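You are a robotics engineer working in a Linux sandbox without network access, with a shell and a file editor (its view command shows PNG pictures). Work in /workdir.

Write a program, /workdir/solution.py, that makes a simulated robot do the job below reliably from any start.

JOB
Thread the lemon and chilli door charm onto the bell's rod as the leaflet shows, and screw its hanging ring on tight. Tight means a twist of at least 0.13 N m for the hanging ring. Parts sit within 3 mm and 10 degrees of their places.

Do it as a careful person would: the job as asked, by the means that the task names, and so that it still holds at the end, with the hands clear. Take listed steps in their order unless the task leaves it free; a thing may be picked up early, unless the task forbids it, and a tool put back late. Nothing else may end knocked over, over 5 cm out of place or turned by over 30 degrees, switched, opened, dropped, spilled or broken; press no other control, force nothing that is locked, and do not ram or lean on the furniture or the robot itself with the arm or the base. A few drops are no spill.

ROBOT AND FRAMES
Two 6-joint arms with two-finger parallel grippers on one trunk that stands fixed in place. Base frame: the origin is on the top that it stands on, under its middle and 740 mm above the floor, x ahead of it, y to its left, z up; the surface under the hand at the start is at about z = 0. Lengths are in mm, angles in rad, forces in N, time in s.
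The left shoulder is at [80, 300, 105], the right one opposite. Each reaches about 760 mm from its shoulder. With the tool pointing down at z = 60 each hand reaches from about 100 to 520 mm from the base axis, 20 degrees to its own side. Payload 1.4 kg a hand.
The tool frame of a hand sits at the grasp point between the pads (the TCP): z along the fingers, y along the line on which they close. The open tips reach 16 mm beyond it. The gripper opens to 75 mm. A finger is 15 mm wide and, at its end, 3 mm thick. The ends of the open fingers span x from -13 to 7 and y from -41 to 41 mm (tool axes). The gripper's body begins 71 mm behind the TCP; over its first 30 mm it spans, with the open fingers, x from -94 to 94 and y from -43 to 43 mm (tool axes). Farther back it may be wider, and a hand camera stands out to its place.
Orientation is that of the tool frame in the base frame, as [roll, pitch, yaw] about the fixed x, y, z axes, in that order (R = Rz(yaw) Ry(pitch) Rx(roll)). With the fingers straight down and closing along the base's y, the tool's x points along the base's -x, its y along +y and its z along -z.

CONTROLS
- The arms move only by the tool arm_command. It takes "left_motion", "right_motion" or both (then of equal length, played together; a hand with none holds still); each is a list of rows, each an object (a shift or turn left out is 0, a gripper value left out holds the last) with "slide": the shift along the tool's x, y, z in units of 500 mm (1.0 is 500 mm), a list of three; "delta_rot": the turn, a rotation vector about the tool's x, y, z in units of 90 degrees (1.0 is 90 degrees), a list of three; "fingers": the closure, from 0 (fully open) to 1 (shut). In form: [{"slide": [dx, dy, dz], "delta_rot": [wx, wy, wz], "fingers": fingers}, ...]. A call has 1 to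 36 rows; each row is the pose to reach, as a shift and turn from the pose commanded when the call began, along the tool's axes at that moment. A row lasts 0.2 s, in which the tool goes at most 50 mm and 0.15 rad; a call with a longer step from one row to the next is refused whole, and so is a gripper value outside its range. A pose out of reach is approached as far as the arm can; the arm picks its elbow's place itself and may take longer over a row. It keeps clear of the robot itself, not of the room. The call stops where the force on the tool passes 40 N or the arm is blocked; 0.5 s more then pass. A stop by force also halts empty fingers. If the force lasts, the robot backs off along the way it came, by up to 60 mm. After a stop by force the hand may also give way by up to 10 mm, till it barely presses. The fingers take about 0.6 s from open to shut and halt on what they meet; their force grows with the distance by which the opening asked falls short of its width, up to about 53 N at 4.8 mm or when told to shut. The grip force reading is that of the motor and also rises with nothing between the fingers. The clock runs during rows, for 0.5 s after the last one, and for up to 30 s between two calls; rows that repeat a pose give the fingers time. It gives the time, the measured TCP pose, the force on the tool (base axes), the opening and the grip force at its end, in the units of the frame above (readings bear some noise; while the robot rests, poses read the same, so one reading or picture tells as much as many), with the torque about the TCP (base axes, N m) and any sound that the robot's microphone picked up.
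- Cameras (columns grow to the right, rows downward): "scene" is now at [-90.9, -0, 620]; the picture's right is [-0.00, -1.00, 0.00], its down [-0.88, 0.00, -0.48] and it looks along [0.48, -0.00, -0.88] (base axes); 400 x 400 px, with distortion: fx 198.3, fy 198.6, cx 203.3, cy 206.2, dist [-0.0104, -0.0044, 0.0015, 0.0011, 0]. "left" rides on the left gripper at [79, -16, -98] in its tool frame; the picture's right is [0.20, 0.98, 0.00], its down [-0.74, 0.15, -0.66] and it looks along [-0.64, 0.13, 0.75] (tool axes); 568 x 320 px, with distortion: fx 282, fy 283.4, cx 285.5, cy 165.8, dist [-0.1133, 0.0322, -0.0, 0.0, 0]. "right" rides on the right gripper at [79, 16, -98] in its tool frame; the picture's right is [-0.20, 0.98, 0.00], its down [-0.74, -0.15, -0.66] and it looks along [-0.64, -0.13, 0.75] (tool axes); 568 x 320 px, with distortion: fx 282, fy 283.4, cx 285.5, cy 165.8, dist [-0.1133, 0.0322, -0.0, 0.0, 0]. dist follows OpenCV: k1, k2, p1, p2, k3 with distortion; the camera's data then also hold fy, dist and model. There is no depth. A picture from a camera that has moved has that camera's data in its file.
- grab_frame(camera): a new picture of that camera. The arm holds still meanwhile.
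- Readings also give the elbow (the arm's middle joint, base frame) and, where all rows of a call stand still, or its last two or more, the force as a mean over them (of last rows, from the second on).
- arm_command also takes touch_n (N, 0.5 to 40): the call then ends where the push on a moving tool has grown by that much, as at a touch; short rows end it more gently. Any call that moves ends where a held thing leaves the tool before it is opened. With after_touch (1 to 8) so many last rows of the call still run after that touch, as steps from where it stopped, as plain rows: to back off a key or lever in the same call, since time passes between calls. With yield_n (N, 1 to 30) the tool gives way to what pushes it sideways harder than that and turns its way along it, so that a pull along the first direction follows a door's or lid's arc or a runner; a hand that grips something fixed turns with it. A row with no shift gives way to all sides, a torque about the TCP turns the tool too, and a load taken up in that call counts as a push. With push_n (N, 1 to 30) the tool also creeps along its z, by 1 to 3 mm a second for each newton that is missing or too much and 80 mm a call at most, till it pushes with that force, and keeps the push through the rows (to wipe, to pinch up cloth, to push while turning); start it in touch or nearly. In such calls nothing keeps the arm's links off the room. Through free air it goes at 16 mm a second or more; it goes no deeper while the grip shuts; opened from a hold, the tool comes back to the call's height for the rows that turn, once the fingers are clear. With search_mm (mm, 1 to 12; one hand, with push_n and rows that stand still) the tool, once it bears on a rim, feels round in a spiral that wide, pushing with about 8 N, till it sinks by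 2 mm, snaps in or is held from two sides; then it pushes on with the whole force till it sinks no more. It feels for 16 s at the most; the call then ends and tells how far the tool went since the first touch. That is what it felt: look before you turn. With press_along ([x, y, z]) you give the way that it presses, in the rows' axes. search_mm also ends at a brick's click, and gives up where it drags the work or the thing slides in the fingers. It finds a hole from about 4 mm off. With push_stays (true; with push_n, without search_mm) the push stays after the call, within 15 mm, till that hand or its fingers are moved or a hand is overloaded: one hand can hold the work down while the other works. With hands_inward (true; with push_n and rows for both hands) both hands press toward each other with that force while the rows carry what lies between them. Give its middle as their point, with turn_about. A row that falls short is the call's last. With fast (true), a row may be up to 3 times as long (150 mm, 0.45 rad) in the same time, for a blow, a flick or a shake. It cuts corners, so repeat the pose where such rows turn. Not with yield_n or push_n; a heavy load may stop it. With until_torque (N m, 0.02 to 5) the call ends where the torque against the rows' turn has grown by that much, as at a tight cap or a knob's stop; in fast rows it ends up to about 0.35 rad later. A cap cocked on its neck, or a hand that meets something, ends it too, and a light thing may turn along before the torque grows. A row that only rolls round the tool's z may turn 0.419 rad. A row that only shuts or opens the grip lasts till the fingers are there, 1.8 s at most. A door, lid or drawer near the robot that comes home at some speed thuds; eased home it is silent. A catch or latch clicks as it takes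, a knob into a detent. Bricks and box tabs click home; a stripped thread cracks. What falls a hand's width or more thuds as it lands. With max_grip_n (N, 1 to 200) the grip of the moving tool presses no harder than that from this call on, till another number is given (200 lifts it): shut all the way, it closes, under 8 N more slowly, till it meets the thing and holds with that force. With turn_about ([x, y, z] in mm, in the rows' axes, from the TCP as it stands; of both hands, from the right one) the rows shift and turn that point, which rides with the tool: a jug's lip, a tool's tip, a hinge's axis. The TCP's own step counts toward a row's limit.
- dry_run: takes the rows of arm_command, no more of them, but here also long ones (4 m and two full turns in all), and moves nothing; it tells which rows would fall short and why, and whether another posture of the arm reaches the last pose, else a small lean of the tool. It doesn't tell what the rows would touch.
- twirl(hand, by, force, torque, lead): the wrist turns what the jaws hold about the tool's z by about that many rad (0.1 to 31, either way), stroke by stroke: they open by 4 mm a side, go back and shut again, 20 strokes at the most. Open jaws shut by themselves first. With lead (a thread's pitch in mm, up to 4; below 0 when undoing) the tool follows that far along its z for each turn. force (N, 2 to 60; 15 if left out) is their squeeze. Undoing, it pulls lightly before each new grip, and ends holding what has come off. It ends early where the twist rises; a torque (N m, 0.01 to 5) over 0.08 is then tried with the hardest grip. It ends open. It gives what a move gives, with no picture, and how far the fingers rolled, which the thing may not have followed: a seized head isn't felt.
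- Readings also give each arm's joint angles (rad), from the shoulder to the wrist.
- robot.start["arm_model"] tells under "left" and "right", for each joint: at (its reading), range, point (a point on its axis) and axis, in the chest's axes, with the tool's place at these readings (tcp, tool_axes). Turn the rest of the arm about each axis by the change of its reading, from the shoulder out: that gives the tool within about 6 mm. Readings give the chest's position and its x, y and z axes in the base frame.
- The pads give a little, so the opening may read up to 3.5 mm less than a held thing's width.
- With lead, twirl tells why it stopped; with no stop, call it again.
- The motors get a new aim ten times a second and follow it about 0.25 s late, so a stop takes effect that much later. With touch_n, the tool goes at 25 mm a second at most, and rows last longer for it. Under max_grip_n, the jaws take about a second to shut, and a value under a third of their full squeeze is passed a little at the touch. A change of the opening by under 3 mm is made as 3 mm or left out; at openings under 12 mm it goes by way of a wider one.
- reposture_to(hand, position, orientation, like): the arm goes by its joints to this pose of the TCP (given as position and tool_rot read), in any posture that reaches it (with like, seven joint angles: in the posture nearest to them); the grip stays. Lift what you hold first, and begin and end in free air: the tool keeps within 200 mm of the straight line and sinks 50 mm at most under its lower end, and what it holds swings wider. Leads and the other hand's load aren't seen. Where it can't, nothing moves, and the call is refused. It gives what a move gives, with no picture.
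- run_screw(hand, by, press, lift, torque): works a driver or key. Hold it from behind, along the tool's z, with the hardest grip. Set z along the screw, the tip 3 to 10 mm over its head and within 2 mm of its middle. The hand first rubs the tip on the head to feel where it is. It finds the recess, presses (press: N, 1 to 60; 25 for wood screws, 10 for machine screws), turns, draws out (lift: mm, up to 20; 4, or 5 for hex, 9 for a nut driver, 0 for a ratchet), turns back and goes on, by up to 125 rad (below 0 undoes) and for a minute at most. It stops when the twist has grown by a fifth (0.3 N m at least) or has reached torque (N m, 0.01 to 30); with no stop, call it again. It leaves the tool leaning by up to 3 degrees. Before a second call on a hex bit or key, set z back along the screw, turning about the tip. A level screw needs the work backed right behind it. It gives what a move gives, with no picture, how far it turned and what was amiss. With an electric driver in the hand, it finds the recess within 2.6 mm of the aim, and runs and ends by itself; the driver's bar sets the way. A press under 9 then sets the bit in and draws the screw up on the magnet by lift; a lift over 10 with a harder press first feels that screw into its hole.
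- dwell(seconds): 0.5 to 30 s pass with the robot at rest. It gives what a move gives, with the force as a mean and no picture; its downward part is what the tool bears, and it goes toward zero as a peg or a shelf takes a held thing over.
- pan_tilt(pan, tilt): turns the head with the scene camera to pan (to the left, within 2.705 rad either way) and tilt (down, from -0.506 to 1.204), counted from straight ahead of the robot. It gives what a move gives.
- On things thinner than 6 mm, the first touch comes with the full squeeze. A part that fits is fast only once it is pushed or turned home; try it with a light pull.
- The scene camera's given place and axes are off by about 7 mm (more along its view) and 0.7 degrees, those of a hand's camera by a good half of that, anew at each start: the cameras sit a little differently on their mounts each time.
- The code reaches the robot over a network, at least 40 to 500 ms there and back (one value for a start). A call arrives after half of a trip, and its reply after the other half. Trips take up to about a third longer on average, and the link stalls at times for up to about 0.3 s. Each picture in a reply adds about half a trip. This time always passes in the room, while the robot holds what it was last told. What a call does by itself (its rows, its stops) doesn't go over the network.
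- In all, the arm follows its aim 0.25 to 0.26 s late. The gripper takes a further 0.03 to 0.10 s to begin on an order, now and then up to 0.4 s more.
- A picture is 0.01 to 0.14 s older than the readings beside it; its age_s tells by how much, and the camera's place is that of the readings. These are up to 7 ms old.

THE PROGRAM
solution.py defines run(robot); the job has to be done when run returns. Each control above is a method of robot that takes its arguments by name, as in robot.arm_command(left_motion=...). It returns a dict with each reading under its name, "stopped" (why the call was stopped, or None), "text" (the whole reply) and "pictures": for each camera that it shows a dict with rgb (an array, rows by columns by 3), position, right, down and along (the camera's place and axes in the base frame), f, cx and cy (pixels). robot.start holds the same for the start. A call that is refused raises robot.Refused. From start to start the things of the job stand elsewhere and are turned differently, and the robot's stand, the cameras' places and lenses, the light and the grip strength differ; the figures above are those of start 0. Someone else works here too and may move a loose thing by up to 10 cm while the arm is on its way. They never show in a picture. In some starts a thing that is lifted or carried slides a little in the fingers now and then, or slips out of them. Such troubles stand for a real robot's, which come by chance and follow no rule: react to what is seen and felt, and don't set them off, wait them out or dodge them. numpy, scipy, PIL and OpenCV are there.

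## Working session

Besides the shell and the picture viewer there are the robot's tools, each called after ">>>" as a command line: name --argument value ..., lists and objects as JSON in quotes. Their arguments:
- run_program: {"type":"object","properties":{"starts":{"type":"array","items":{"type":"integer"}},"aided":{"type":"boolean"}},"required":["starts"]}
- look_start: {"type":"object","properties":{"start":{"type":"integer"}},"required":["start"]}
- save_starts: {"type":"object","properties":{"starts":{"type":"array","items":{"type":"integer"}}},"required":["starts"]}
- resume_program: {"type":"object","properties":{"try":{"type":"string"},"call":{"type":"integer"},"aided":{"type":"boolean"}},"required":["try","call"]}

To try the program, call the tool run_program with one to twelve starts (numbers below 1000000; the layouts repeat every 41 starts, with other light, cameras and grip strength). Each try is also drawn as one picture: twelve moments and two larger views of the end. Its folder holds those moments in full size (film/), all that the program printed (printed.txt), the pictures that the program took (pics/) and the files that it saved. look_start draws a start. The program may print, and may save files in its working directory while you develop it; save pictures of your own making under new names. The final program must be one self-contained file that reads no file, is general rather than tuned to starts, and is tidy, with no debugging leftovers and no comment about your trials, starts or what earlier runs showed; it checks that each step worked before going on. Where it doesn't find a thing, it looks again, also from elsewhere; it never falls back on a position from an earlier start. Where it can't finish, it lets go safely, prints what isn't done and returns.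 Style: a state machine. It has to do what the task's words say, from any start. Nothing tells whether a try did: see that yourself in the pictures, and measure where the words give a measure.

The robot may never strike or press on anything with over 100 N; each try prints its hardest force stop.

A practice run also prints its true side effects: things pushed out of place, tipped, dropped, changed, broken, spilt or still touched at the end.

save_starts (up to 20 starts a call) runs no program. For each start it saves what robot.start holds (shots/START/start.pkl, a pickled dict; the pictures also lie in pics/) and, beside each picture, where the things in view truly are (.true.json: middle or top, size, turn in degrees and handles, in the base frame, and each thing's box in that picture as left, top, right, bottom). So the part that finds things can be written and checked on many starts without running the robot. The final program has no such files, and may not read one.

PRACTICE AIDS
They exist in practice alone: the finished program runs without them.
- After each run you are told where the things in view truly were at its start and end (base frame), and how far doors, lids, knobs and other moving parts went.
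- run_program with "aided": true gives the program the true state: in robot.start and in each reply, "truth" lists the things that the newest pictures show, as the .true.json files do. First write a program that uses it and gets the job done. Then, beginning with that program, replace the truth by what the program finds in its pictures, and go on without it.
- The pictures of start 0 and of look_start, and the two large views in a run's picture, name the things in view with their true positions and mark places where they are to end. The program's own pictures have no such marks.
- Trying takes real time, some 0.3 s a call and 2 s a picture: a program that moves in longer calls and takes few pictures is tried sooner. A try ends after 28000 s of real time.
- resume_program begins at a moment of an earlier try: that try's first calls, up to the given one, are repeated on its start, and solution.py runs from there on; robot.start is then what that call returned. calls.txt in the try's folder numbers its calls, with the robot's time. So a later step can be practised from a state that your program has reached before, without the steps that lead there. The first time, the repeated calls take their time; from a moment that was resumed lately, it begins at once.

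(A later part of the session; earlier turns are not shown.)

```bash
cd /workdir && cat src/60_rig.py src/70_survey.py
```

```text
# ------------------------------------------------------------------------------ moving and looking

# A fading shake at the end of a move frees the joints from their friction.
SETTLING = np.array([(1 - k / 10) * np.array([np.cos(2.1 * k), np.sin(2.1 * k),
                                              np.cos(1.6 * k + 1)]) for k in range(1, 11)])
GRIP_N = 25


class Rig:
    """The robot's controls, in terms of true poses and free paths."""

    def __init__(self, robot):
        self.robot = robot
        self.arms = [Arm("left", robot.start), Arm("right", robot.start)]
        self.room = Room(self.arms)
        self.gains = {name: white_balance(picture)
                      for name, picture in robot.start["pictures"].items()}
        self.rng = np.random.default_rng(0)
        self.stop = None              # why the last call ended early

    def command(self, arm, rows, **options):
        """One call for one arm.  Returns whether it ran to its end."""
        try:
            reply = self.robot.arm_command(**{arm.name + "_motion": rows}, **options)
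        except self.robot.Refused as refusal:
            raise Setback(f"a move was refused: {refusal}") from refusal
        for each in self.arms:
            each.note(reply)
        short = [key for key in reply if "out of reach" in key]
        self.stop = reply["stopped"] or (short[0] if short else None)
        if self.stop:
            arm.aim = arm.read
        return not self.stop

    def play(self, arm, q, shake=0.0, **options):
        """Go through the postures q, a row for each; shake is the settling's size in mm."""
        poses = arm.reading(np.atleast_2d(q))
        if np.any(shake):
            poses = np.concatenate([poses, shifted(poses[-1], shake * SETTLING)])
        for part in np.array_split(poses, len(poses) // 31 + 1):
            steps = inverse(arm.aim) @ part
            rows = [{"slide": list(shift / 500), "delta_rot": list(turn / (np.pi / 2))}
                    for shift, turn in zip(place(steps), rotvec(axes(steps)))]
            if not self.command(arm, rows, **options):
                return False
            arm.aim = part[-1]
        if np.min(shake) >= 1:
            arm.aim = nudged(arm.aim, 0.5 * step_between(arm.aim, arm.read))
        return True

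    def aimed_at(self, arm):
        """The true pose that the last command stands for."""
        return arm.tool(arm.angles(arm.aim))

    def glide(self, arm, *goals, mm=12.0, rad=0.06, shake=0.0, **options):
        """Move the tool in straight lines.  Returns whether it got to the last goal."""
        corners = [self.aimed_at(arm), *goals]
        q = arm.solve(np.concatenate([straight_line(a, b, mm, rad)
                                      for a, b in zip(corners, corners[1:])]))
        if arm.leeway(q).min() < -0.02:
            raise Setback(f"a straight move is out of the {arm.name} arm's reach")
        return self.play(arm, q, shake, **options)

    def travel(self, arm, goal, shake=1.5):
        """Go to a posture along a free path."""
        nodes = self.room.route(arm, arm.angles(arm.aim), goal, self.rng)
        way = np.vstack([joint_line(arm, a, b, 28, 0.1) for a, b in zip(nodes, nodes[1:])])
        if not self.play(arm, way, shake):
            raise Setback(f"the {arm.name} arm was stopped: {self.stop}")

    def set_opening(self, arm, width):
        closure = float(np.clip(1 - width / FULL_OPENING, 0, 1))
        self.command(arm, [{"fingers": closure}])

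    def grip(self, arm, force=GRIP_N):
        self.command(arm, [{"fingers": 1.0}], max_grip_n=force)

    def park(self, arm):
        """Put the arm out to its side, clear of the other arm and of the scene camera's view."""
        azimuth = 50 * DEG * arm.side
        p = arm.point[0] * [1, 1, 0] + turned(rot(Z, azimuth), [250, 0, 170])
        goal = arm.solve(pose(tool_axes(azimuth, 25 * DEG), p))
        if np.abs(goal - arm.q).max() > 0.05:
            self.travel(arm, goal, shake=0)

    def look(self, arm):
        picture = self.robot.grab_frame(camera=arm.name)["pictures"][arm.name]
        view = View(picture, arm.tool() @ arm.lens, self.gains[arm.name])
        hand = [mapped(arm.tool(), piece) for piece in hand_pieces(arm.width)]
        view.hidden = view.cover(hand, 3)
        return view

    def look_from_head(self):
        picture = self.robot.grab_frame(camera="scene")["pictures"]["scene"]
        return View(picture, camera_pose(picture), self.gains["scene"], (6, 0.6 * DEG))

    def viewpoints(self, arm, target, distances, tilts, below=(10, 22), aside=12, count=600):
        """Random postures in which the hand's camera sees a point beyond the fingertips.

        The ranges give its distance, the tool's tilt, and how many degrees the point lies below
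        the camera's axis and to its side.
        """
        uniform = self.rng.uniform
        azimuth = heading(target - arm.point[0]) + uniform(-1.9, 1.9, count)
        R = tool_axes(azimuth, uniform(*tilts, count) * DEG)
        sight = unit(np.c_[np.tan(uniform(-aside, aside, count) * DEG),
                           -np.tan(uniform(*below, count) * DEG), np.ones(count)])
        in_tool = mapped(arm.lens, sight * uniform(*distances, (count, 1)))
        q = arm.solve(pose(R, target - turned(R, in_tool)))
        return q[arm.leeway(q) > 0.05]

    def first_free(self, arm, q, merit, busy=None):
        """Of the postures q, the best that keeps clear of everything and of any busy balls."""
        for group in np.array_split(q[np.argsort(-merit)], len(q) // 20 + 1):
            if len(group):
                free = self.room.clearance(arm, group) > TRAVEL_MARGIN + 3
                if free.any() and busy is not None:
                    free &= ball_gap(arm_balls(arm, group), busy) > TRAVEL_MARGIN + 8
                if free.any():
                    return group[np.argmax(free)]
        return None
# ------------------------------------------------------------------------------ the big things

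def locate(probes, guesses, spread, rng):
    """The pose near the guesses at which the probes score best, and that score.

    A probe is a view, an image made from it, points on the thing and a weight for each.
    """
    def scores(poses):
        return sum(view.pick(image, view.pixels(mapped(poses, points))) @ weights
                   for view, image, points, weights in probes)

    score = np.concatenate([scores(part)
                            for part in np.array_split(guesses, len(guesses) // 1000 + 1)])
    for size in (1, 0.6, 0.35, 0.2):
        best = guesses[np.argsort(-score)[:12]]
        steps = rng.normal(0, size, (40, len(best), 6)) * spread
        guesses = np.concatenate([best, nudged(best, steps).reshape(-1, 4, 4)])
        score = scores(guesses)
    return guesses[np.argmax(score)], score.max()


def frame_points(half, z, count=9):
    """Points round a level rectangle."""
    corners = np.array([[1, 1], [-1, 1], [-1, -1], [1, -1]]) * half
    flat = np.linspace(corners, np.roll(corners, -1, axis=0), count, endpoint=False)
    return np.c_[flat.reshape(-1, 2), np.full(4 * count, z)]


def probe(view, image, points, weight, blur=1.0):
    smooth = cv2.GaussianBlur(image.astype(np.float32), (0, 0), blur)
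    return view, smooth, points, np.full(len(points), weight / len(points))


def slab_probes(view, half, top, blur=1.0):
    like = wood(view.image)
    return [probe(view, like, frame_points(half - 5, top), 1, blur),
            probe(view, like, frame_points(half + 6, top), -0.5, blur),
            probe(view, like, frame_points(half + 6, 0), -0.5, blur)]


def block_probes(view, blur=1.0):
    bell = np.vstack([hoop(32 * Z, Z, 12, 6), [[0, 0, 50]]])
    return slab_probes(view, BLOCK_HALF, BLOCK_TOP, blur) + [
        probe(view, brass(view.image), bell, 0.4)]


def tray_probes(view):
    _, blue, level = tints(view.image)
    dip = cv2.morphologyEx(level, cv2.MORPH_BLACKHAT, np.ones((5, 5)))
    step = cv2.morphologyEx(level, cv2.MORPH_GRADIENT, np.ones((3, 3)))
    rim = ramp(dip, 0.02, 0.2) + ramp(step, 0.05, 0.35)
    bluish = ramp(blue, -0.02, 0.08)
    inside, outside = frame_points(TRAY_HALF - 12, TRAY_FLOOR), frame_points(TRAY_HALF + 12, 0)
    return [probe(view, rim, frame_points(TRAY_HALF, 6, 12), 1, 0.7),
            probe(view, rim, outside, -0.5), probe(view, bluish, outside, -0.5),
            probe(view, bluish, inside, 0.5), probe(view, wood(view.image), inside, -2)]


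def leaflet_probes(view, scale=0.3):
    """The scale is the picture's, in pixels per mm at the card."""
    ink = np.array([[".+#".index(cell) for cell in row] for row in LEAFLET_PRINT], float)
    down, across = grid(*[(np.arange(n) + 0.5) / n for n in ink.shape])
    card = np.c_[across - 0.5, 0 * down, 1 - down] * [LEAFLET_SIZE[0], 0, LEAFLET_SIZE[1]]
    darkest = np.where(view.hidden, 0, view.image.min(axis=2))
    paper = cv2.morphologyEx(darkest, cv2.MORPH_CLOSE, np.ones((2 * int(28 * scale) + 1,) * 2))
    seen = np.where(view.hidden, 0, 1 - darkest / (paper + 0.02))
    seen = cv2.GaussianBlur(seen, (0, 0), 4.3 * scale)
    seen[[0, -1]] = seen[:, [0, -1]] = 0
    return [(view, seen, mapped(LEAFLET_CARD, card), (ink - ink.mean()).ravel() / ink.sum())]


def standing(xs, ys, yaws, frame=np.eye(4)):
    """Poses on the table for all combinations of places and turns in a frame."""
    x, y, yaw = grid(xs, ys, yaws)
    return frame @ pose(rot(Z, yaw), np.c_[x, y, 0 * x])


def find_furniture(view, room, rng):
    """Find block, leaflet, board and tray in the scene camera's picture."""
    def find(name, probes, guesses, least):
        T, score = locate(probes, guesses, np.array([8, 8, 0, 0, 0, 4 * DEG]), rng)
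        if score < least:
            raise Setback(f"the {name} is not in sight")
        return T

    def span(half, step):
        return np.arange(-half, half + 1, step)

    ahead = pose(rot(Z, -90 * DEG), [290, 0, 0])
    block = find("block", block_probes(view),
                 standing(span(350, 14), span(200, 14), span(40, 10) * DEG, ahead), 0.7)
    options = [block @ pose(rot(Z, quarter * np.pi / 2)) for quarter in (-1, 0, 1)]
    guesses = [standing(span(220, 20), 300 + span(90, 15), span(12, 6) * DEG, T) for T in options]
    room.leaflet = find("leaflet", leaflet_probes(view), np.concatenate(guesses), 0.06)
    room.block = room.rod = max(options, key=lambda T: T[:3, 1] @ room.leaflet[:3, 1])
    around = standing(span(340, 14), span(140, 14), span(24, 8) * DEG, room.block)
    around = around[norm(place(around) - place(room.block)) > 135]
    room.board = find("board", slab_probes(view, BOARD_HALF, BOARD_TOP), around, 0.35)
    room.tray = find("tray", tray_probes(view), around, 0.4)


def refine_furniture(views, room, rng):
    """Fit board, tray and leaflet in pictures of the calibrated hand cameras."""
    def refined(shapes, T):
        body = Body(shapes, T, (12, 12, 0.01, 1e-4, 1e-4, 4 * DEG))
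        fit([body], views, (14, 10, 7, 5, 3, 2))
        return body.pose if body.support > 0.25 else T

    room.board, room.tray = refined(BOARD, room.board), refined(TRAY, room.tray)
    middle = mapped(room.leaflet @ LEAFLET_CARD, 80 * Z)
    probes = [probe for view in views if view.shows(view.pixels(middle))
              for probe in leaflet_probes(view, view.scale(middle))]
    if probes:
        near = np.arange(-36, 37, 6)
        room.leaflet, _ = locate(probes, standing(near, near, near[::2] / 8 * DEG, room.leaflet),
                                 np.array([4, 4, 0, 0, 0, DEG]), rng)


# ------------------------------------------------------------------------------ calibration

# A fitted pose in the camera's frame; of the block from the posture q, or (q None) of the fingers.
Sighting = namedtuple("Sighting", "arm q view seen weight")


def sighting(arm, q, view, body, noise):
    covariance = np.linalg.inv(body.information + body.prior) + np.diag(np.repeat(noise, 3) ** 2)
    return Sighting(arm, q, view, inverse(view.pose) @ body.pose,
                    np.linalg.cholesky(np.linalg.inv(covariance)).T)


def sight_fingers(rig, arm):
    """Fit the open fingers in their own camera's picture; None if they don't stand out."""
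    view = rig.look(arm).pin()
    view.pose = arm.lens
    view.hidden[:] = 0
    view.hidden[235:] = 1
    shapes = [Shape(black, finger_pieces(arm.width))]
    bodies = [Body(shapes, pose(p=shift), (5, 0.6 * DEG))
              for shift in np.vstack([0 * Z, 4 * np.eye(3), -4 * np.eye(3)])]
    for body in bodies:
        fit([body], [view], (16, 12, 8, 5, 3, 2, 2))
    body = max(bodies, key=lambda body: body.support)
    return sighting(arm, None, view, body, (0.4, 0.3 * DEG)) if body.support > 0.7 else None


def sight_block(rig, arm):
    """Fit block and rod in a hand camera's picture; None if they are not where expected."""
    view, block = rig.look(arm).pin(), rig.room.block
    size = rig.rng.uniform(0, 1, (1500, 1))
    errors = about(place(view.pose), rot(rig.rng.normal(0, 5 * DEG, (1500, 3)) * size))
    guesses = shifted(errors @ block, rig.rng.normal(0, 8, (1500, 3)) * size)
    guess, _ = locate(block_probes(view, 2.5), guesses, np.repeat([5, 1.5 * DEG], 3), rig.rng)
    body = Body(BLOCK, guess, (15, 5 * DEG))
    fit([body], [view], (12, 9, 6, 4, 3))
    body.shapes = BLOCK + rod_shapes(75)
    fit([body], [view], (12, 8, 5, 3, 2, 2))
    if body.support < 0.6:
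        return None
    return sighting(arm, arm.q, view, body, (0.5, 0.12 * DEG))


def calibrate(room, sightings):
    """Set the arms' calibrations and the block's pose so that they explain the sightings."""
    first = room.block

    def misfits(x):
        block = nudged(first, np.array([x[0], x[1], 0, 0, 0, x[2] / 100]))
        room.block = room.rod = block
        out = []
        for arm, values in zip(room.arms, x[3:].reshape(2, -1)):
            arm.set_calibration(values * arm.SPREAD)
            own = [s for s in sightings if s.arm is arm and s.q is not None]
            if own:
                seen = arm.tool(np.array([s.q for s in own])) @ arm.lens @ [s.seen for s in own]
                out += list(turned(np.array([s.weight for s in own]), step_between(block, seen)))
            out += [s.weight @ step_between(np.eye(4), arm.lens @ s.seen)
                    for s in sightings if s.arm is arm and s.q is None]
        return np.array(out)

    def residuals(x):
        errors = misfits(x)
        soft = (1 + (norm(errors) / 5) ** 2) ** -0.25
        return np.r_[(errors * soft[:, None]).ravel(), x[:3] / 20, x[3:]]

    guess = np.concatenate([np.zeros(3)] + [arm.calibration / arm.SPREAD for arm in room.arms])
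    return norm(misfits(least_squares(residuals, guess, method="lm", ftol=1e-4).x))


def block_viewpoint(rig, arm, earlier):
    """A posture that shows block and rod whole and differs most from the earlier postures."""
    block = rig.room.block
    q = rig.viewpoints(arm, mapped(block, 70 * Z), (250, 360), (-15, 45), (-2, 16), 22, 3000)
    points = mapped(block, np.vstack([BLOCK[0].corners[:8], ROD_TOP * Z]))
    seen = mapped(inverse(arm.tool(q) @ arm.lens), points)
    across, down = np.abs(seen[..., 0] / seen[..., 2]), seen[..., 1] / seen[..., 2]
    whole = np.all((across < 0.85) & (np.abs(down) < 0.52), axis=1)
    whole &= np.all(down[:, :8] < 0, axis=1)
    q = q[whole]
    if not earlier:
        return rig.first_free(arm, q, -norm(q - np.median(q, axis=0)))
    return rig.first_free(arm, q, norm(q[:, None] - np.array(earlier)).min(axis=1))
```

```bash
cd /workdir && cat src/75_parts.py src/80_plan.py
```

```text
# ------------------------------------------------------------------------------ the small parts

def clutter(view, room):
    """A mask of what looks like a part and is none: leaflet, bell, threaded parts and robot."""
    width, height = LEAFLET_SIZE + 8
    card = mapped(room.leaflet @ LEAFLET_CARD, box([-width / 2, 0, 0], [width / 2, 1, height]))
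    bell = [mapped(room.block, lathe((31, 20), (31, 30), (20, 58), (8, BELL_TOP + 3))),
            mapped(room.rod, lathe((5, BELL_TOP), (5, ROD_TOP + 3)))]
    feet = [box([-42, -106, 0], [42, 106, 22]) + arm.point[0] * [1, 1, 0] for arm in room.arms]
    balls = [balls_along([-15, 0, 0], [-15, 0, 400], 58, 12)]
    balls += [part.balls() + [0, 0, 0, 3] for part in room.threaded]
    for arm in room.arms:
        limbs = arm_balls(arm, arm.q[None])[0]
        own = norm(place(arm.tool() @ arm.lens) - place(view.pose)) < 1
        balls += [limbs[:8] if own else limbs + [0, 0, 0, 6],
                  balls_along(arm.point[0] * [1, 1, 0.3], arm.point[1], 60, 3)]
    return view.cover([card] + bell + feet, 1) | view.cover_balls(np.vstack(balls))


def well_seen(view, points):
    """Whether points on the table lie near enough and are seen steeply enough."""
    sight = place(view.pose) - points
    return on_table(points) & (norm(sight) < 400) & (unit(sight)[..., 2] > 0.5)


def patch_depth(view, kind, free):
    """How many pixels each pixel lies inside (or outside) the patches of a kind's colour."""
    mask = grown(grown(((kind.shapes[0].colour(view.image) > 0.4) & free).astype(np.uint8), 1), -1)
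    contours, tree = cv2.findContours(mask, cv2.RETR_CCOMP, cv2.CHAIN_APPROX_SIMPLE)
    for contour, links in zip(contours, tree[0] if contours else []):
        if links[3] >= 0 and (kind is not RING or cv2.contourArea(contour) < 25):
            cv2.fillPoly(mask, [contour], 1)
    inside, outside = (cv2.distanceTransform(m, cv2.DIST_L2, 5) for m in (mask, 1 - mask))
    return np.where(mask, inside - 0.5, 0.5 - np.minimum(outside, 99))


def core_match(view, depth, kind, poses):
    """How well the patches fit round a kind's core in each pose: 1 at best."""
    middles = mapped(poses, kind.core[:, :3])
    inside = view.pick(depth, view.pixels(middles)) / view.scale(middles)
    return 1 - np.mean(np.minimum(np.abs(inside - kind.core[:, 3]) / (kind.core[:, 3] + 2), 2), -1)


def dark_spot(view, kind, middle):
    """The direction from a round part's middle to the darkest spot on it."""
    ways = unit(np.random.default_rng(0).normal(size=(3000, 3)))
    ways = ways[ways @ unit(place(view.pose) - middle) > 0.55]
    level, scale = np.log(view.image[..., 1] + 0.05), view.scale(middle)
    level = cv2.GaussianBlur(level, (0, 0), 1.5 * scale)
    dip = cv2.morphologyEx(level, cv2.MORPH_BLACKHAT, np.ones((2 * int(4.5 * scale) + 1,) * 2))
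    return ways[np.argmax(view.pick(dip, view.pixels(middle + 0.92 * kind.half * ways)))]


def guesses_at(view, depth, kind, point, floor, rng):
    """A few likely poses of a part whose fattest place is seen near a point."""
    rests = rot(Z, np.arange(24) * 15 * DEG)[:, None] @ axes(kind.rests)
    heights = floor + place(kind.rests)[:, 2]
    sight = point - place(view.pose)
    poses = pose(rests, point + sight * ((heights - point[2]) / sight[2])[:, None])
    if kind.round:
        spotted = pose(swing(Z, dark_spot(view, kind, point)), point)
        return [poses[0, 0], spotted, *poses[:12:3, 2], *poses[::6, 1]]
    guesses = []
    for options in poses.transpose(1, 0, 2, 3):
        for size in (1, 1, 0.5, 0.3):
            best = options[np.argsort(-core_match(view, depth, kind, options))[:8]]
            steps = rng.normal(0, size, (50, 8, 6)) * [5, 5, 0, 3 * DEG, 3 * DEG, 8 * DEG]
            options = np.concatenate([best, nudged(best, steps).reshape(-1, 4, 4)])
        guesses.append(options[np.argmax(core_match(view, depth, kind, options))])
    return [T for T in guesses if core_match(view, depth, kind, T) > 0.45]


def best_fit(kind, guesses, views, shift=(4, 4, 2.5)):
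    """The part that fits best from any of the guesses; its score is its outline's support."""
    tilt = (15 if kind.round or kind is RING else 3) * DEG
    bodies = [Body(kind.shapes + kind.mouths, T, (*shift, tilt, tilt, 15 * DEG)) for T in guesses]
    for body in bodies:
        fit([body], views, (6, 5, 3, 2, 2))
    body = max(bodies, key=lambda body: body.support + body.closeness)
    return Part(kind, body.pose, body.support)


def spot_parts(view, room, rng):
    """All loose parts that a picture shows nearly whole."""
    free, parts = view.hidden == 0, []
    for kind in KINDS:
        depth, fat = patch_depth(view, kind, free), kind.core[0, 3]
        rows, columns = np.nonzero((depth > 1.5) & (depth >= cv2.dilate(depth, np.ones((9, 9)))))
        for k in np.argsort(-depth[rows, columns]):
            pixel = np.array([columns[k], rows[k]])
            floor = room.floor(view.on_level(pixel, fat + 5)[0])
            point = view.on_level(pixel, floor + fat)[0]
            thickness = depth[rows[k], columns[k]] / view.scale(point)
            if not (view.pick(free, pixel) and 0.6 < thickness / fat < 1.45
                    and well_seen(view, point)):
                continue
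            guesses = guesses_at(view, depth, kind, point, floor, rng)
            if not guesses:
                continue
            part = best_fit(kind, guesses, [view])
            if part.score > 0.55 and view.shows(view.pixels(part.balls()[:, :3])).mean() > 0.8:
                parts.append(part)
                free &= view.silhouette(kind.shapes, part.pose, 2) == 0
    return parts


def colour_shows(view, part):
    """Whether a picture has a part's colour where the part is taken to lie."""
    reach = part.kind.core[0, 3] / 2 if part.kind.round else 1.5
    points = mapped(part.pose, part.kind.core[:, :3])[:, None] + hoop(0 * Z, Z, reach, 6)
    return part.kind.shapes[0].colour(view.pick(view.image, view.pixels(points))).mean() > 0.3


def levelled(part):
    """A part's pose, set straight if it lies nearly as it would on a flat top."""
    up = part.pose[2, :3]
    rests = part.kind.rests[:1] @ look_alikes(part.kind, 1)
    best = rests[np.argmax(rests[:, 2, :3] @ up), 2, :3]
    if angle_between(best, up) > (9 if part.kind.round else 4) * DEG:
        return part.pose
    return part.pose @ pose(swing(best, up))


class Scout:
    """Keeps track of the loose parts with the hands' cameras."""

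    def __init__(self, rig):
        self.rig, self.room = rig, rig.room

    def peer(self, target, distances, tilts=(-10, 15), merit=lambda sight: -2 * sight[:, 2]):
        """Look at a point with the nearer hand that can; merit rates the lines of sight."""
        for arm in sorted(self.room.arms, key=lambda arm: -arm.side * (target[1] - 20)):
            self.rig.park(self.room.other(arm))
            q = self.rig.viewpoints(arm, target, distances, tilts, (12, 20), 15, 1000)
            sight = unit(target - place(arm.tool(q) @ arm.lens))
            q = self.rig.first_free(arm, q, merit(sight) - 0.15 * norm(q - arm.q))
            if q is not None:
                self.rig.travel(arm, q)
                view = self.rig.look(arm)
                return view, self.take_stock(view)
        return None, []

    def take_stock(self, view):
        """Bring the list of loose parts up to date with a picture; returns the parts seen."""
        room = self.room
        view.hidden = view.hidden | clutter(view, room)
        found = spot_parts(view, room, self.rig.rng)

        def in_view(points):
            return well_seen(view, points) & view.shows(view.pixels(points), 1)

        def outdated(part):
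            if any(new.kind is part.kind and norm(place(new.pose) - place(part.pose)) < 16
                   for new in found):
                return True
            return in_view(part.balls()[:, :3]).all() and not colour_shows(view, part)

        room.loose = [part for part in room.loose if not outdated(part)] + found
        room.seen |= in_view(TABLE_SPOTS[:, None] + hoop(8 * Z, Z, 35, 6)).all(axis=1)
        return found

    def search(self, kind, near):
        """Look over the table, outward from a point, till a part of that kind is known."""
        room = self.room
        left = room.gap(np.c_[TABLE_SPOTS + 40 * Z, 0 * TABLE_SPOTS[:, 0]][:, None]) > 5
        for _ in range(24):
            known = [part for part in room.loose if part.kind is kind]
            if known:
                return known
            if not (left & ~room.seen).any():
                break
            spot = np.argmin(np.where(left & ~room.seen, norm(TABLE_SPOTS - near), np.inf))
            left[spot] = False
            self.peer(TABLE_SPOTS[spot], (270, 340), (-10, 25))
        room.seen[:] = False
        raise Setback(f"no {kind.name} is in sight")

    def inspect(self, part):
        """Measure a part in close pictures from different sides; returns it as measured."""
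        kind, views, guesses, sights = part.kind, [], [], []

        def merit(sight):
            value = -1.0 * sight[:, 2]
            if sights:
                value += 2 * np.minimum(angle_between(sight[:, None], np.array(sights)).min(1), 0.8)
            if kind.round:
                value += 2 * ramp(np.abs(sight @ part.pose[:3, 2]), 0.4, 0.7)
            return value

        for _ in range(4):
            middle = part.balls()[:, :3].mean(axis=0)
            view, found = self.peer(middle, (190, 240), (-10, 32), merit)
            if view is None:
                break
            sights.append(unit(middle - place(view.pose)))
            same = [new for new in found
                    if new.kind is kind and norm(place(new.pose) - place(part.pose)) < 25]
            if same:
                part = same[0]
                views.append(view)
                guesses.append(part.pose)
            elif part not in self.room.loose:
                break
            if same and len(views) >= 2:
                joint = best_fit(kind, guesses, views[-3:])
                if joint.score > 0.7:
                    part.pose, part.score = levelled(joint), joint.score
                    return part
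        self.room.forget(part)
        raise Setback(f"the {kind.name} could not be measured")
# ------------------------------------------------------------------------------ planning grasps

# Ways to hold a part: the tool's pose in the part's frame, the part's width there, and a cost.
Grips = namedtuple("Grips", "tool width cost")
# A free way to a place on the table: the tool's poses from above down to it, and the opening.
Reach = namedtuple("Reach", "arm frame way width opening")
# A free way down the rod: the part's pose over its top, and how far it can be lowered from there.
Descent = namedtuple("Descent", "merit top depth")

PAD = np.array([0.5, 0, 10.0])        # the spot of the fingertips that meets a small part
HOVER, TIP_GAP, MOST_FALL = 62.0, 8.0, 58.0


def grips_for(kind):
    def across(point, spin, tilts, width, cost=0.0, pad=PAD, lean=0.0):
        R = rot(Y, lean * DEG) @ tool_axes(spin * DEG, np.arange(*tilts, 5) * DEG)
        return [(T, width, cost) for T in pose(R, point - turned(R, pad))]

    if kind is RING:
        rows = [row for lean in (0, -20, 20, -40, 40)
                for row in across(20.8 * Z, 90, (35, 150), 29.8, abs(lean) / 25, lean=lean)]
        rows += [row for spin in (50, 70, 90, 110, 130)
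                 for row in across(0 * Z, spin, (85, 150), 14.9, 1 + abs(spin - 90) / 40)]
    elif kind is LEMON:
        rows = across(0 * Z, 90, (-80, 101), 45.0, pad=np.array([-2.0, 0, 4]))
    elif kind is BEAD:
        rows = across(0 * Z, 90, (-80, 101), 23.0)
    else:
        rows = [row for spin in (0, 180) for tilts in ((-25, 50), (155, 230))
                for row in across(0.35 * Y, spin, tilts, 16.6)]
    return Grips(*map(np.array, zip(*rows)))


def ease(arm, q):
    """A merit from 0 down for keeping off the joints' limits; hopeless where too near."""
    leeway = arm.leeway(q)
    stretch = ramp(norm(place(arm.reading(q)) - arm.point[1]), 420, 650)
    return np.where(leeway > 0.035, -2 * ramp(leeway, 0.25, 0.035) ** 2 - stretch, -np.inf)


def best_first(merit, most):
    """The indices of the most promising entries of an array, the best first."""
    order = np.argsort(-merit, axis=None)[:most]
    return [np.unravel_index(k, merit.shape) for k in order if np.isfinite(merit.flat[k])]


class Planner:
    """Finds ways to bring one part onto the rod.  The idle arm is taken to be parked."""

    def __init__(self, room, part, yaw):
        self.room, self.part, self.kind, self.yaw = room, part, part.kind, yaw
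        self.grips = grips_for(part.kind)
        self.onward = {arm: self.descents(arm, self.grips.tool, self.grips.width)
                       for arm in room.arms}

    def gap(self, arm, tools, width, skip=(), carried=None):
        """The room to spare round the arm; carried is the part's pose in the tool frame."""
        q = arm.solve(tools)
        return self.room.spare(arm, q, width, (self.part, *skip),
                               None if carried is None else moved_balls(carried, self.kind.balls))

    def descents(self, arm, grips, widths):
        """For each grip, the best way down the rod."""
        spins = np.arange(24) * 15 * DEG if self.yaw is None else np.array([self.yaw])
        top = ROD_TOP + TIP_GAP + self.kind.half
        full = top - self.room.seat(self.kind)
        depths = np.linspace(0, full, int(full / 12) + 2)
        tops = pose(axes(self.room.block) @ rot(Z, spins), mapped(self.room.rod, top * Z))
        found = []
        for grip, width in zip(grips, widths):
            tools = shifted((tops @ grip)[:, None], -depths[:, None] * Z)
            q = arm.solve(tools)
            along = np.minimum.accumulate(ease(arm, q), axis=1)
            along -= 1.2 * np.abs(q[:, :1, 5])
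            needed = np.argmax(full - depths <= (0 if self.kind is RING else MOST_FALL))
            best = Descent(-np.inf, None, 0.0)
            for (k,) in best_first(along[:, needed], 3):
                free = np.isfinite(along[k]) & (self.gap(arm, tools[k], width + 10) > 0)
                last = np.argmin(np.r_[free, False]) - 1
                merit = along[k, last] - (full - depths[last]) / 30
                if last >= needed and merit > best.merit:
                    best = Descent(merit, tops[k], depths[last])
            found.append(best)
        return found

    def way_down(self, arm, frame, tool, width):
        """A free way to the part lying at frame; None if there is none."""
        own = moved_balls(frame, self.kind.balls)
        for lift, spare in itertools.product(np.arange(5), (16, 10, 6)):
            goal, opening = shifted(tool, lift * Z), min(width + spare, FULL_OPENING)
            if all(self.gap(arm, goal[None], w)[0] > 0 for w in (width, opening + 3)):
                break
        else:
            return None
        fingers = moved_balls(goal, hand_balls(arm.side, width + 3))
        if ball_gap(fingers[None], own)[0] < -0.3:
            return None
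        near = shifted(goal, 16 * Z)
        for turn in (0, 15 * DEG, 30 * DEG):
            R = axes(goal) @ rot(-Y, -turn)
            above = pose(R, place(near) - R[:, 2] * (HOVER - 16) / max(-R[2, 2], 0.7))
            path = np.concatenate([straight_line(goal, near, 8.1, 1),
                                   straight_line(near, above, 15, 0.15)])
            if (arm.leeway(arm.solve(path)).min() > 0.03
                    and self.gap(arm, path, opening + 3).min() > 0
                    and self.gap(arm, path[1:], width, (), inverse(goal) @ frame).min() > 0):
                return Reach(arm, frame, [above, near, goal], width, opening)
        return None

    def low_merit(self, arm, tools):
        """A merit for tool poses at the table, as far as the arm alone decides."""
        lowest = mapped(tools, FINGER_BALLS[:, :3])[..., 2].min(axis=-1) - place(tools)[..., 2]
        steep = (tools[..., 2, 2] < -0.6) & (np.abs(tools[..., 2, 1]) < 0.6) & (lowest > -17)
        merit = np.full(tools.shape[:-2], -np.inf)
        merit[steep] = ease(arm, arm.solve(tools[steep])) - 3 * np.abs(tools[steep][:, 2, 1])
        return merit - 2 * ramp(tools[..., 2, 2], -0.9, -0.7)

    def picks(self, bonus, most):
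        """Free ways to the part with their grips' numbers, the best first."""
        T = self.part.pose
        if self.kind.round:
            T = pose(rot(Z, heading(T[:3, 2]) + np.pi / 2) @ rot(X, angle_between(Z, T[:3, 2])),
                     place(T))
        frames = T @ look_alikes(self.kind, 24)
        tools = frames[:, None] @ self.grips.tool
        merit = np.array([self.low_merit(arm, tools) + bonus[arm] - self.grips.cost
                          for arm in self.room.arms])
        found = []
        for a, f, g in best_first(merit, 400):
            reach = self.way_down(self.room.arms[a], frames[f], tools[f, g], self.grips.width[g])
            if reach:
                shortfall = (place(reach.way[-1]) - place(tools[f, g]))[2] / 4
                narrow = (16 - reach.opening + reach.width) / 8
                found.append((merit[a, f, g] - shortfall - narrow, reach))
                if len(found) == most:
                    break
        return sorted(found, key=lambda pick: -pick[0])

    def onward_merits(self):
        return {arm: np.array([descent.merit for descent in descents])
                for arm, descents in self.onward.items()}

    def pick_for_rod(self):
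        """The best way to take the part so that it can go straight onto the rod, or None."""
        found = self.picks(self.onward_merits(), 8)
        return found[0][1] if found else None

    def rest_places(self):
        """Poses on the open table from which the part may go to the rod: frames and merits."""
        spots = self.room.open_spots(self.part, 62 if self.kind in (GREEN, RED) else 48)
        rests = self.kind.rests[[0, 2] if self.kind is LEMON else [0]]
        turns = pose(rot(Z, np.arange(24) * 15 * DEG))[:, None] @ rests
        poses = shifted(turns.reshape(-1, 4, 4)[None], spots[:, None]).reshape(-1, 4, 4)
        frames = poses[:, None] @ look_alikes(self.kind, 2)
        ways = [(arm, g, onward[g]) for arm, onward in self.onward_merits().items()
                for g in np.flatnonzero(np.isfinite(onward) & (self.grips.cost == 0))]
        merit = np.array([self.low_merit(arm, frames @ self.grips.tool[g]) + onward
                          for arm, g, onward in ways]).reshape(len(ways), *frames.shape[:2])
        checked = {}

        def leads_on(k):
            if k not in checked:
                checked[k] = any(self.way_down(ways[w][0], frames[k, f],
                                               frames[k, f] @ self.grips.tool[ways[w][1]],
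                                               self.grips.width[ways[w][1]])
                                 for w, f in best_first(merit[:, k], 1))
            return checked[k]

        return frames, merit.max(axis=(0, 2), initial=-np.inf), leads_on

    def set_down(self, arm, grip, width, places):
        """The best way to lay the held part down in one of the places, with its merit."""
        frames, onward, leads_on = places
        merit, hopeful = np.full(frames.shape[:2], -np.inf), np.isfinite(onward)
        way = norm(place(frames[hopeful]) - place(self.part.pose))
        merit[hopeful] = (self.low_merit(arm, frames[hopeful] @ grip) + onward[hopeful, None]
                          - way / 800)
        for k in best_first(merit, 40):
            reach = leads_on(k[0]) and self.way_down(arm, frames[k], frames[k] @ grip, width)
            if reach:
                return merit[k], reach
        return -np.inf, None

    def pick_for_table(self):
        """The best way to take the part so that it can be laid down better, or None."""
        places, best = self.rest_places(), (-np.inf, None)
        for merit, reach in self.picks({arm: 0 for arm in self.room.arms}, 40):
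            grip = inverse(reach.frame) @ reach.way[-1]
            merit += self.set_down(reach.arm, grip, reach.width, places)[0]
            if merit > best[0]:
                best = merit, reach
        return best[1]
```

```bash
cd /workdir && cat src/85_hands.py dev/hooks.py dev/e1.py dev/e2.py build.py
```

```text
# ------------------------------------------------------------------------------ handling parts

IN_HAND = (2.5, 0.4, 2.5, 2.5 * DEG, 7 * DEG, 2.5 * DEG)      # spread of a grasp, in tool axes
LOW_SHAKE = np.array([1.0, 1.0, 0.3])


class Lost(Setback):
    """The part is no longer in the fingers."""


class Hands:
    """Picks parts up, lays them down and threads them."""

    def __init__(self, rig, scout):
        self.rig, self.scout, self.room = rig, scout, rig.room

    def go_down(self, arm, near, goal):
        """Lower the tool to a goal close over the table."""
        if not self.rig.glide(arm, near, goal, mm=8, shake=LOW_SHAKE):
            self.rig.glide(arm, near)
            raise Setback(f"the {arm.name} hand met something on its way down")
        miss = place(goal) - place(arm.tool())
        if norm(miss) > 0.9:
            self.rig.glide(arm, shifted(self.rig.aimed_at(arm), np.clip(miss, -2, 2)),
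                           shake=0.6 * LOW_SHAKE)

    def pick(self, part, reach):
        rig, arm, kind = self.rig, reach.arm, part.kind
        rig.park(self.room.other(arm))
        rig.travel(arm, arm.solve(reach.way[0]))
        rig.set_opening(arm, reach.opening)
        view = rig.look(arm).pin()
        body = Body(kind.shapes + kind.mouths, reach.frame, (3, 3, 1, 0.005, 0.005, 2 * DEG))
        fit([body], [view], (8, 6, 4, 3, 2))
        shift = body.pose @ inverse(reach.frame)
        if body.support < 0.55 or norm(place(body.pose) - place(reach.frame)) > 7:
            self.room.forget(part)
            self.scout.take_stock(view)
            raise Setback(f"the {kind.name} is not where it lay")
        above, near, goal = shift @ reach.way
        self.go_down(arm, near, goal)
        rig.grip(arm)
        if not -5 < arm.width - reach.width < 2:
            rig.set_opening(arm, reach.opening)
            rig.glide(arm, near, above)
            self.room.forget(part)
            raise Setback(f"the fingers did not close on the {kind.name}")
        miss = (place(goal) - place(arm.tool())) @ axes(goal)
        arm.grasp = shifted(inverse(goal) @ body.pose, miss * [1, 0, 1])
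        arm.load, arm.held_width = part, arm.width
        self.room.loose.remove(part)
        rig.glide(arm, near, above, mm=8)
        self.check_load(arm)

    def check_load(self, arm):
        if arm.width < arm.held_width - 4:
            raise Lost(f"the {arm.load.kind.name} slipped out of the fingers")

    def held_body(self, arm, slide=np.zeros(6)):
        """The held part; the hand's shadow may turn any of it nearly black."""
        kind = arm.load.kind
        shapes = [Shape(lambda rgb, lit=shape.colour: np.maximum(lit(rgb), shade(rgb)),
                        [shape.corners[piece] for piece in shape.pieces]) for shape in kind.shapes]
        spread = np.array(IN_HAND) * ([1, 1, 1, 0.3, 0.12, 0.3] if kind is LEMON else 1)
        return Body(shapes, arm.tool() @ nudged(arm.grasp, slide), spread, axes(arm.tool()))

    def measure_grasp(self, arm):
        """See in the hand's own camera how the part sits in the fingers."""
        self.check_load(arm)
        view, bodies = self.rig.look(arm).pin(), []
        for x, z, pitch in [(0, 0, 0), *itertools.product((-5, 5), (-4, 5), (-0.3, 0, 0.3))]:
            bodies.append(self.held_body(arm, np.array([x, 0, z, 0, pitch, 0])))
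            fit(bodies[-1:], [view], (10, 7, 5, 3, 2))
            if bodies[-1].support > 0.75:
                break
        body = max(bodies, key=lambda body: body.support)
        if body.support > 0.5:
            arm.grasp = inverse(arm.tool()) @ body.pose
        return body.support

    def lay_down(self, reach):
        rig, arm, part = self.rig, reach.arm, reach.arm.load
        rig.travel(arm, arm.solve(reach.way[0]))
        self.measure_grasp(arm)
        above, near, goal = reach.way
        lowest = min(np.min(balls[:, 2] - balls[:, 3]) for balls in (
            moved_balls(goal @ arm.grasp, part.kind.balls),
            moved_balls(goal, hand_balls(arm.side, arm.width))))
        goal = shifted(goal, (0.7 - lowest) * Z)
        self.go_down(arm, near, goal)
        self.check_load(arm)
        part.pose, arm.load = arm.tool() @ arm.grasp, None
        self.room.loose.append(part)
        rig.set_opening(arm, reach.opening)
        rig.glide(arm, near, above)

    def post_watcher(self, arm, tools):
        """Put the other hand's camera where it sees the rod's top across the own camera's view."""
        rig, watcher = self.rig, self.room.other(arm)
        tip = mapped(self.room.rod, ROD_TOP * Z)
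        rig.set_opening(watcher, FULL_OPENING)
        q = rig.viewpoints(watcher, tip, (175, 250), (35, 70), (10, 18), 22, 4000)
        sight = tip - place(watcher.tool(q) @ watcher.lens)
        own = heading(tip - place(tools[0] @ arm.lens))
        merit = (np.abs(np.sin(heading(sight) - own)) - norm(sight) / 400
                 - 1.5 * np.abs(unit(sight)[:, 2] + 0.12))
        busy = arm_balls(arm, arm.solve(tools)).reshape(-1, 4)
        post = rig.first_free(watcher, q, merit, busy)
        if post is None:
            raise Setback("there is no place from which to watch the rod")
        rig.travel(watcher, post)

    def sight_on_rod(self, arm, doubt):
        """Fit the held part and the rod in both hands' pictures, relative to the holding hand.

        The doubt is the spread of the rod's known place.
        """
        self.check_load(arm)
        room, watcher = self.room, self.room.other(arm)
        own, side = self.rig.look(arm).pin(), self.rig.look(watcher)
        side.spread, hidden = np.repeat([2, 0.4 * DEG], 3), side.hidden
        hand = [mapped(arm.tool(), piece) for piece in hand_pieces(arm.width)]
        part = self.held_body(arm)
        rod = Body(rod_shapes(min(room.seat(BEAD), ROD_TOP - 9)), room.rod,
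                   (doubt, doubt, doubt, 0.03 * DEG, 0.03 * DEG, 1e-4))
        for margin, reaches in ((6, (9, 7, 5, 4)), (2, (3, 2, 2))):
            side.hidden = hidden | side.cover(hand, margin)
            side.pose = fit([part, rod], [own, side], reaches)[1]
        self.debug = own, side, part, rod
        if part.support < 0.45 or rod.support < 0.4:
            raise Setback(f"the {arm.load.kind.name} and the rod don't show as expected")
        arm.grasp, room.rod = inverse(arm.tool()) @ part.pose, rod.pose
        return part.pose

    def over_rod(self, arm, top):
        """The tool's pose that holds the part upright over the rod, turned as in top."""
        spot = mapped(self.room.rod, (ROD_TOP + TIP_GAP + arm.load.kind.half) * Z)
        return pose(axes(top), spot) @ inverse(arm.grasp)

    def line_up(self, arm, descent):
        """Bring the part's hole right over the rod's tip."""
        rig, kind = self.rig, arm.load.kind
        tool = self.over_rod(arm, descent.top)
        aside = -24 * descent.top[:3, 1] if kind in (GREEN, RED) else 4 * Z
        rig.travel(arm, arm.solve(shifted(tool, aside)))
        self.measure_grasp(arm)
        self.post_watcher(arm, shifted(tool, np.linspace(0, -descent.depth, 3)[:, None] * Z))
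        self.sight_on_rod(arm, 2.5)
        for _ in range(5):
            wanted = self.over_rod(arm, descent.top)
            rig.glide(arm, nudged(rig.aimed_at(arm), step_between(arm.tool(), wanted)), mm=8,
                      shake=0.9)
            held = self.sight_on_rod(arm, 0.6)
            miss = mapped(held, -kind.half * Z) - mapped(self.room.rod, ROD_TOP * Z)
            if norm(miss[:2]) < (0.6 if kind is RING else 1.1) and angle_between(held[:3, 2], Z) < 2.5 * DEG:
                return
        if norm(miss[:2]) > 1.3:
            raise Setback(f"the {kind.name} could not be lined up with the rod")
import pickle, time, traceback, sys
np.set_printoptions(precision=2, suppress=True, linewidth=170)
class Recorder:
    def __init__(s, robot): s._r=robot; s.start=robot.start; s.Refused=robot.Refused; s.log=[]; s.truth={}; s.t=0; s.base=0; s.last=[]; s.see(robot.start)
    def see(s, r):
        s.t=r.get('t',s.t)
        if r.get('truth'): s.last=r['truth']
    def __getattr__(s, n):
        f=getattr(s._r,n)
        def g(**k):
            r=f(**k); s.log.append((n,k,{a:b for a,b in r.items() if a not in('text',) or n!='arm_command' or r.get('stopped') or 'sound' in b or 'heard' in b})); s.see(r); s.reply=r; return r
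        return g
    def th(s,name): return [t for t in s.last if t['name']==name]
    def ths(s,*names): return ' | '.join(f"{t['name'].split()[-1]} {t['centre']} y{t['yaw']} t{t['tilt']}" for n in names for t in s.th(n))
    def save(s): pickle.dump(dict(start=s.start,log=s.log),open('log.pkl','wb'))
def recorded(f):
    def run(robot):
        r=Recorder(robot); t=time.time()
        try: f(r)
        except Exception: print(traceback.format_exc()[-1500:])
        finally: r.save(); print('calls',len(r.log),'t',r.t,'real',round(time.time()-t),'cpu',round(time.process_time()))
    return run
NAMES={'coal bead':'coal bead','lemon':'resin lemon','green chilli':'resin chilli','red chilli':'resin chilli','hanging ring':'hanging ring'}
CENTRE={'coal bead':[0,0,0],'lemon':[0,0,0],'green chilli':[3.6,2.,0],'red chilli':[3.6,2.,0],'hanging ring':[0,0,14.6]}
def versus(robot,kind,T):
    c=mapped(T,CENTRE[kind.name]); ts=robot.th(NAMES[kind.name]) if hasattr(robot,'last') else []
    if not ts: return f'{kind.name[:5]} {c.round(0)} ?'
    t=min(ts,key=lambda t:norm(c-t['centre'])); s=f"{kind.name[:5]} {c.round(0)} err {(c-t['centre']).round(1)} tilt {angle_between(T[:3,2],Z)/DEG:.0f}/{t['tilt']}"
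    return s+('' if kind.round else f" yaw {wrap(heading(T[:3,0])-t['yaw']*DEG)/DEG:.0f}")
def azt(T): return f"az{wrap(heading(T[:3,1])-np.pi/2)/DEG:.0f} t{np.arctan2(-T[2,0],-T[2,2])/DEG:.0f} r{np.arcsin(T[2,1])/DEG:.0f}"
def snapshot(rig,tag):
    P=lambda p:(p.kind.name,p.pose,p.score); room=rig.room
    d=dict(start=rig.first,gains=rig.gains,room={k:getattr(room,k) for k in('block','rod','board','tray','leaflet','seen')},loose=[P(p) for p in room.loose],threaded=[P(p) for p in room.threaded],
           arms=[dict(cal=a.calibration,load=a.load and P(a.load),**{k:getattr(a,k) for k in('aim','read','q','width','grasp','held_width')}) for a in rig.arms])
    pickle.dump(d,open(f'state_{tag}.pkl','wb')); print('STATE',tag,'call',len(rig.robot.log)+getattr(rig.robot,'base',0))
def restore(robot,f,base=0):
    d=pickle.load(open(f,'rb')); robot.start=d['start']; robot.base=base; rig=Rig(robot); rig.first=d['start']; K={k.name:k for k in KINDS}; P=lambda p:Part(K[p[0]],p[1],p[2])
    vars(rig.room).update(d['room']); rig.room.loose=[P(p) for p in d['loose']]; rig.room.threaded=[P(p) for p in d['threaded']]
    for a,s in zip(rig.arms,d['arms']): a.set_calibration(s.pop('cal')); l=s.pop('load'); a.load=l and P(l); vars(a).update(s)
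    return rig
def quick(robot,k):
    rig=Rig(robot); rig.first=robot.start; room=rig.room; import json,glob
    T={t['name']:t for f in glob.glob(f'/workdir/shots/{k}/pics/*.true.json') for t in json.load(open(f))['things']}
    F=lambda n:pose(rot(Z,T[n]['yaw']*DEG),[*T[n]['centre'][:2],0])
    room.block=room.rod=F('threading block'); room.board=F('lemon board'); room.tray=F('chilli tray'); room.leaflet=F('charm leaflet')
    for a,c in zip(rig.arms,pickle.load(open(f'/workdir/dev/cal_start{k}.pkl','rb'))): a.set_calibration(c)
    return rig
def draw(view,items,at=None,r=None,px=400,gam=.8):
    im=(255*np.clip(view.image*.6,0,1)**gam).astype(np.uint8); im[view.hidden>0]=im[view.hidden>0]*[1,.8,1]
    c=view.pixels(np.array(at,float)); rr=r*view.scale(np.array(at,float)); k=px/(2*rr); o=c-rr
    im=cv2.warpAffine(im,np.array([[k,0,(.5-o[0])*k-.5],[0,k,(.5-o[1])*k-.5]]),(px,px),flags=cv2.INTER_CUBIC)
    for shapes,T in items:
        for sh in shapes:
            p,u,n=view.outline(sh,T)
            if not len(p): continue
            m,c=view.edges(u,n,sh.colour,2)
            for a,cc,mm in zip((u-o+.5)*k-.5,c,m): cv2.circle(im,tuple(int(v) for v in np.rint(a*4)),3,(0,255,255) if cc>.25 and abs(mm)<1.2 else (255,0,255),-1,cv2.LINE_AA,2)
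    return np.ascontiguousarray(im[::-1,::-1,::-1])
SHEET=[]
def sheet(ims,label='',cols=6):
    for im in ims: cv2.putText(im,f'{len(SHEET)} {label}',(3,13),0,.45,(0,0,255),1); SHEET.append(im)
    o=SHEET+[SHEET[0]*0]*(-len(SHEET)%cols)
    for j in range(0,len(o),24): cv2.imwrite(f'sheet{j//24}.png',np.vstack([np.hstack(o[i:i+cols]) for i in range(j,min(j+24,len(o)),cols)]))
def watch(cls,name,after):
    f=getattr(cls,name)
    def g(s,*a,**k):
        try: r=f(s,*a,**k)
        except Setback as e:
            try: after(s,None,*a,**k)
            except Exception: pass
            raise
        after(s,r,*a,**k); return r
    setattr(cls,name,g)
def _sight(s,r,arm,*a):
    own,side,part,rod=s.debug; tip=mapped(rod.pose,ROD_TOP*Z); k=arm.load.kind
    print('   sight',f'{part.support:.2f} {rod.support:.2f}',part.matched.round(),rod.matched.round(),'miss',(mapped(part.pose,-k.half*Z)-tip).round(1),'lean',(part.pose[:2,2]/DEG).round(1),'tip',tip.round(1))
    sheet([draw(v,[(b.shapes,b.pose) for b in(part,rod)],(tip+place(part.pose))/2,55 if k in(GREEN,RED) else 45,280) for v in(own,side)],k.name[:5])
watch(Hands,'sight_on_rod',_sight)
def state(arm,rig): return f'{arm.name} lag {(place(arm.read)-place(arm.aim)).round(1)} z {arm.tool()[2,3]:.1f} F {arm.force} T {arm.torque} w {arm.width} {rig.stop or ""}'
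def setup(robot,n=7,say=True):
    rig=Rig(robot); room=rig.room
    find_furniture(rig.look_from_head(),room,rig.rng)
    for arm in rig.arms: rig.park(arm)
    find_furniture(rig.look_from_head(),room,rig.rng)
    S=[]
    for arm in rig.arms:
        seen=[]
        s=sight_fingers(rig,arm)
        if s: S.append(s)
        else: print('no fingers')
        for k in range(n):
            q=block_viewpoint(rig,arm,seen); seen.append(q); rig.travel(arm,q); s=sight_block(rig,arm)
            if s is None: print('no block',arm.name,k); continue
            e=step_between(room.block,arm.tool()@arm.lens@s.seen); S.append(s); r=calibrate(room,S)
            if say: print(arm.name,q,'pred err',e[:3].round(1),(e[3:]/DEG).round(1),'res',r[-1].round(1),'land',(place(arm.read)-place(arm.reading(q))).round(1))
        rig.park(arm)
    print(r.round(1)); print(place(room.block),heading(room.block[:3,0])/DEG)
    for arm in rig.arms: c=arm.calibration; print(c[:6]/DEG,c[6:9],c[9:12]/DEG,c[12:])
    return rig
@recorded
def run(robot): setup(robot,9)
def fetch(robot,rig,scout,hands,kind,yaw):
    room=rig.room
    for _ in range(3):
        part=scout.search(kind,place(room.tray if kind in(GREEN,RED) else room.board))[0]
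        part=scout.inspect(part); print(versus(robot,kind,part.pose),round(part.score,2))
        P=Planner(room,part,yaw); r=P.pick_for_rod(); direct=r is not None
        r=r or P.pick_for_table(); arm=r.arm; print('  pick',arm.name,azt(r.way[-1]),r.opening,direct)
        hands.pick(part,r); g=arm.grasp; s=hands.measure_grasp(arm); d=step_between(g,arm.grasp)
        print('  held',arm.width,round(s,2),d[:3].round(1),(d[3:]/DEG).round(1),versus(robot,kind,arm.tool()@arm.grasp))
        if direct: return arm,P.descents(arm,[inverse(arm.grasp)],[r.width])[0]
        hands.lay_down(P.set_down(arm,inverse(arm.grasp),r.width,P.rest_places())[1])
def thread(robot,rig,scout,hands,arm,d):
    kind=arm.load.kind; room=rig.room
    hands.line_up(arm,d); top=rig.aimed_at(arm); print('  top',state(arm,rig),'depth',d.depth)
    for z in (7,15):
        rig.glide(arm,shifted(top,-z*Z),mm=3); print('  down',state(arm,rig))
    hands.sight_on_rod(arm,.8); print('  ',versus(robot,kind,arm.tool()@arm.grasp))
    for z in np.linspace(15,d.depth-1.5,3)[1:]:
        rig.glide(arm,shifted(top,-z*Z),mm=6); print('  down',state(arm,rig))
    part=arm.load; part.pose=arm.tool()@arm.grasp; part.pose[2,3]=room.seat(kind); room.threaded.append(part); arm.load=None
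    rig.set_opening(arm,arm.width+14); print('  open',[l for l in robot.reply['text'].split('\n') if 'sound' in l or 'heard' in l])
    rig.glide(arm,top); v=rig.look(room.other(arm)); print('  ',versus(robot,kind,part.pose),robot.ths('bell rod'))
@recorded
def run(robot):
    rig=quick(robot,10); scout=Scout(rig); hands=Hands(rig,scout)
    for arm in rig.arms: rig.park(arm)
    for i,(kind,yaw) in enumerate(STEPS[:7]):
        arm,d=fetch(robot,rig,scout,hands,kind,yaw); thread(robot,rig,scout,hands,arm,d); rig.park(rig.room.other(arm)); snapshot(rig,i)
import glob,sys
def source(): return '\n\n\n'.join(open(f).read().strip('\n') for f in sorted(glob.glob('/workdir/src/*.py')))+'\n'
if __name__=='__main__':
    s=source(); open('/workdir/dev/S.py','w').write(s)
    if len(sys.argv)>1:
        if sys.argv[1]=='final': open('/workdir/solution.py','w').write(s)
        else: open('/workdir/solution.py','w').write(s+'\n\n'+open('/workdir/dev/hooks.py').read()+'\n\n'+open(f'/workdir/dev/{sys.argv[1]}.py').read())
```

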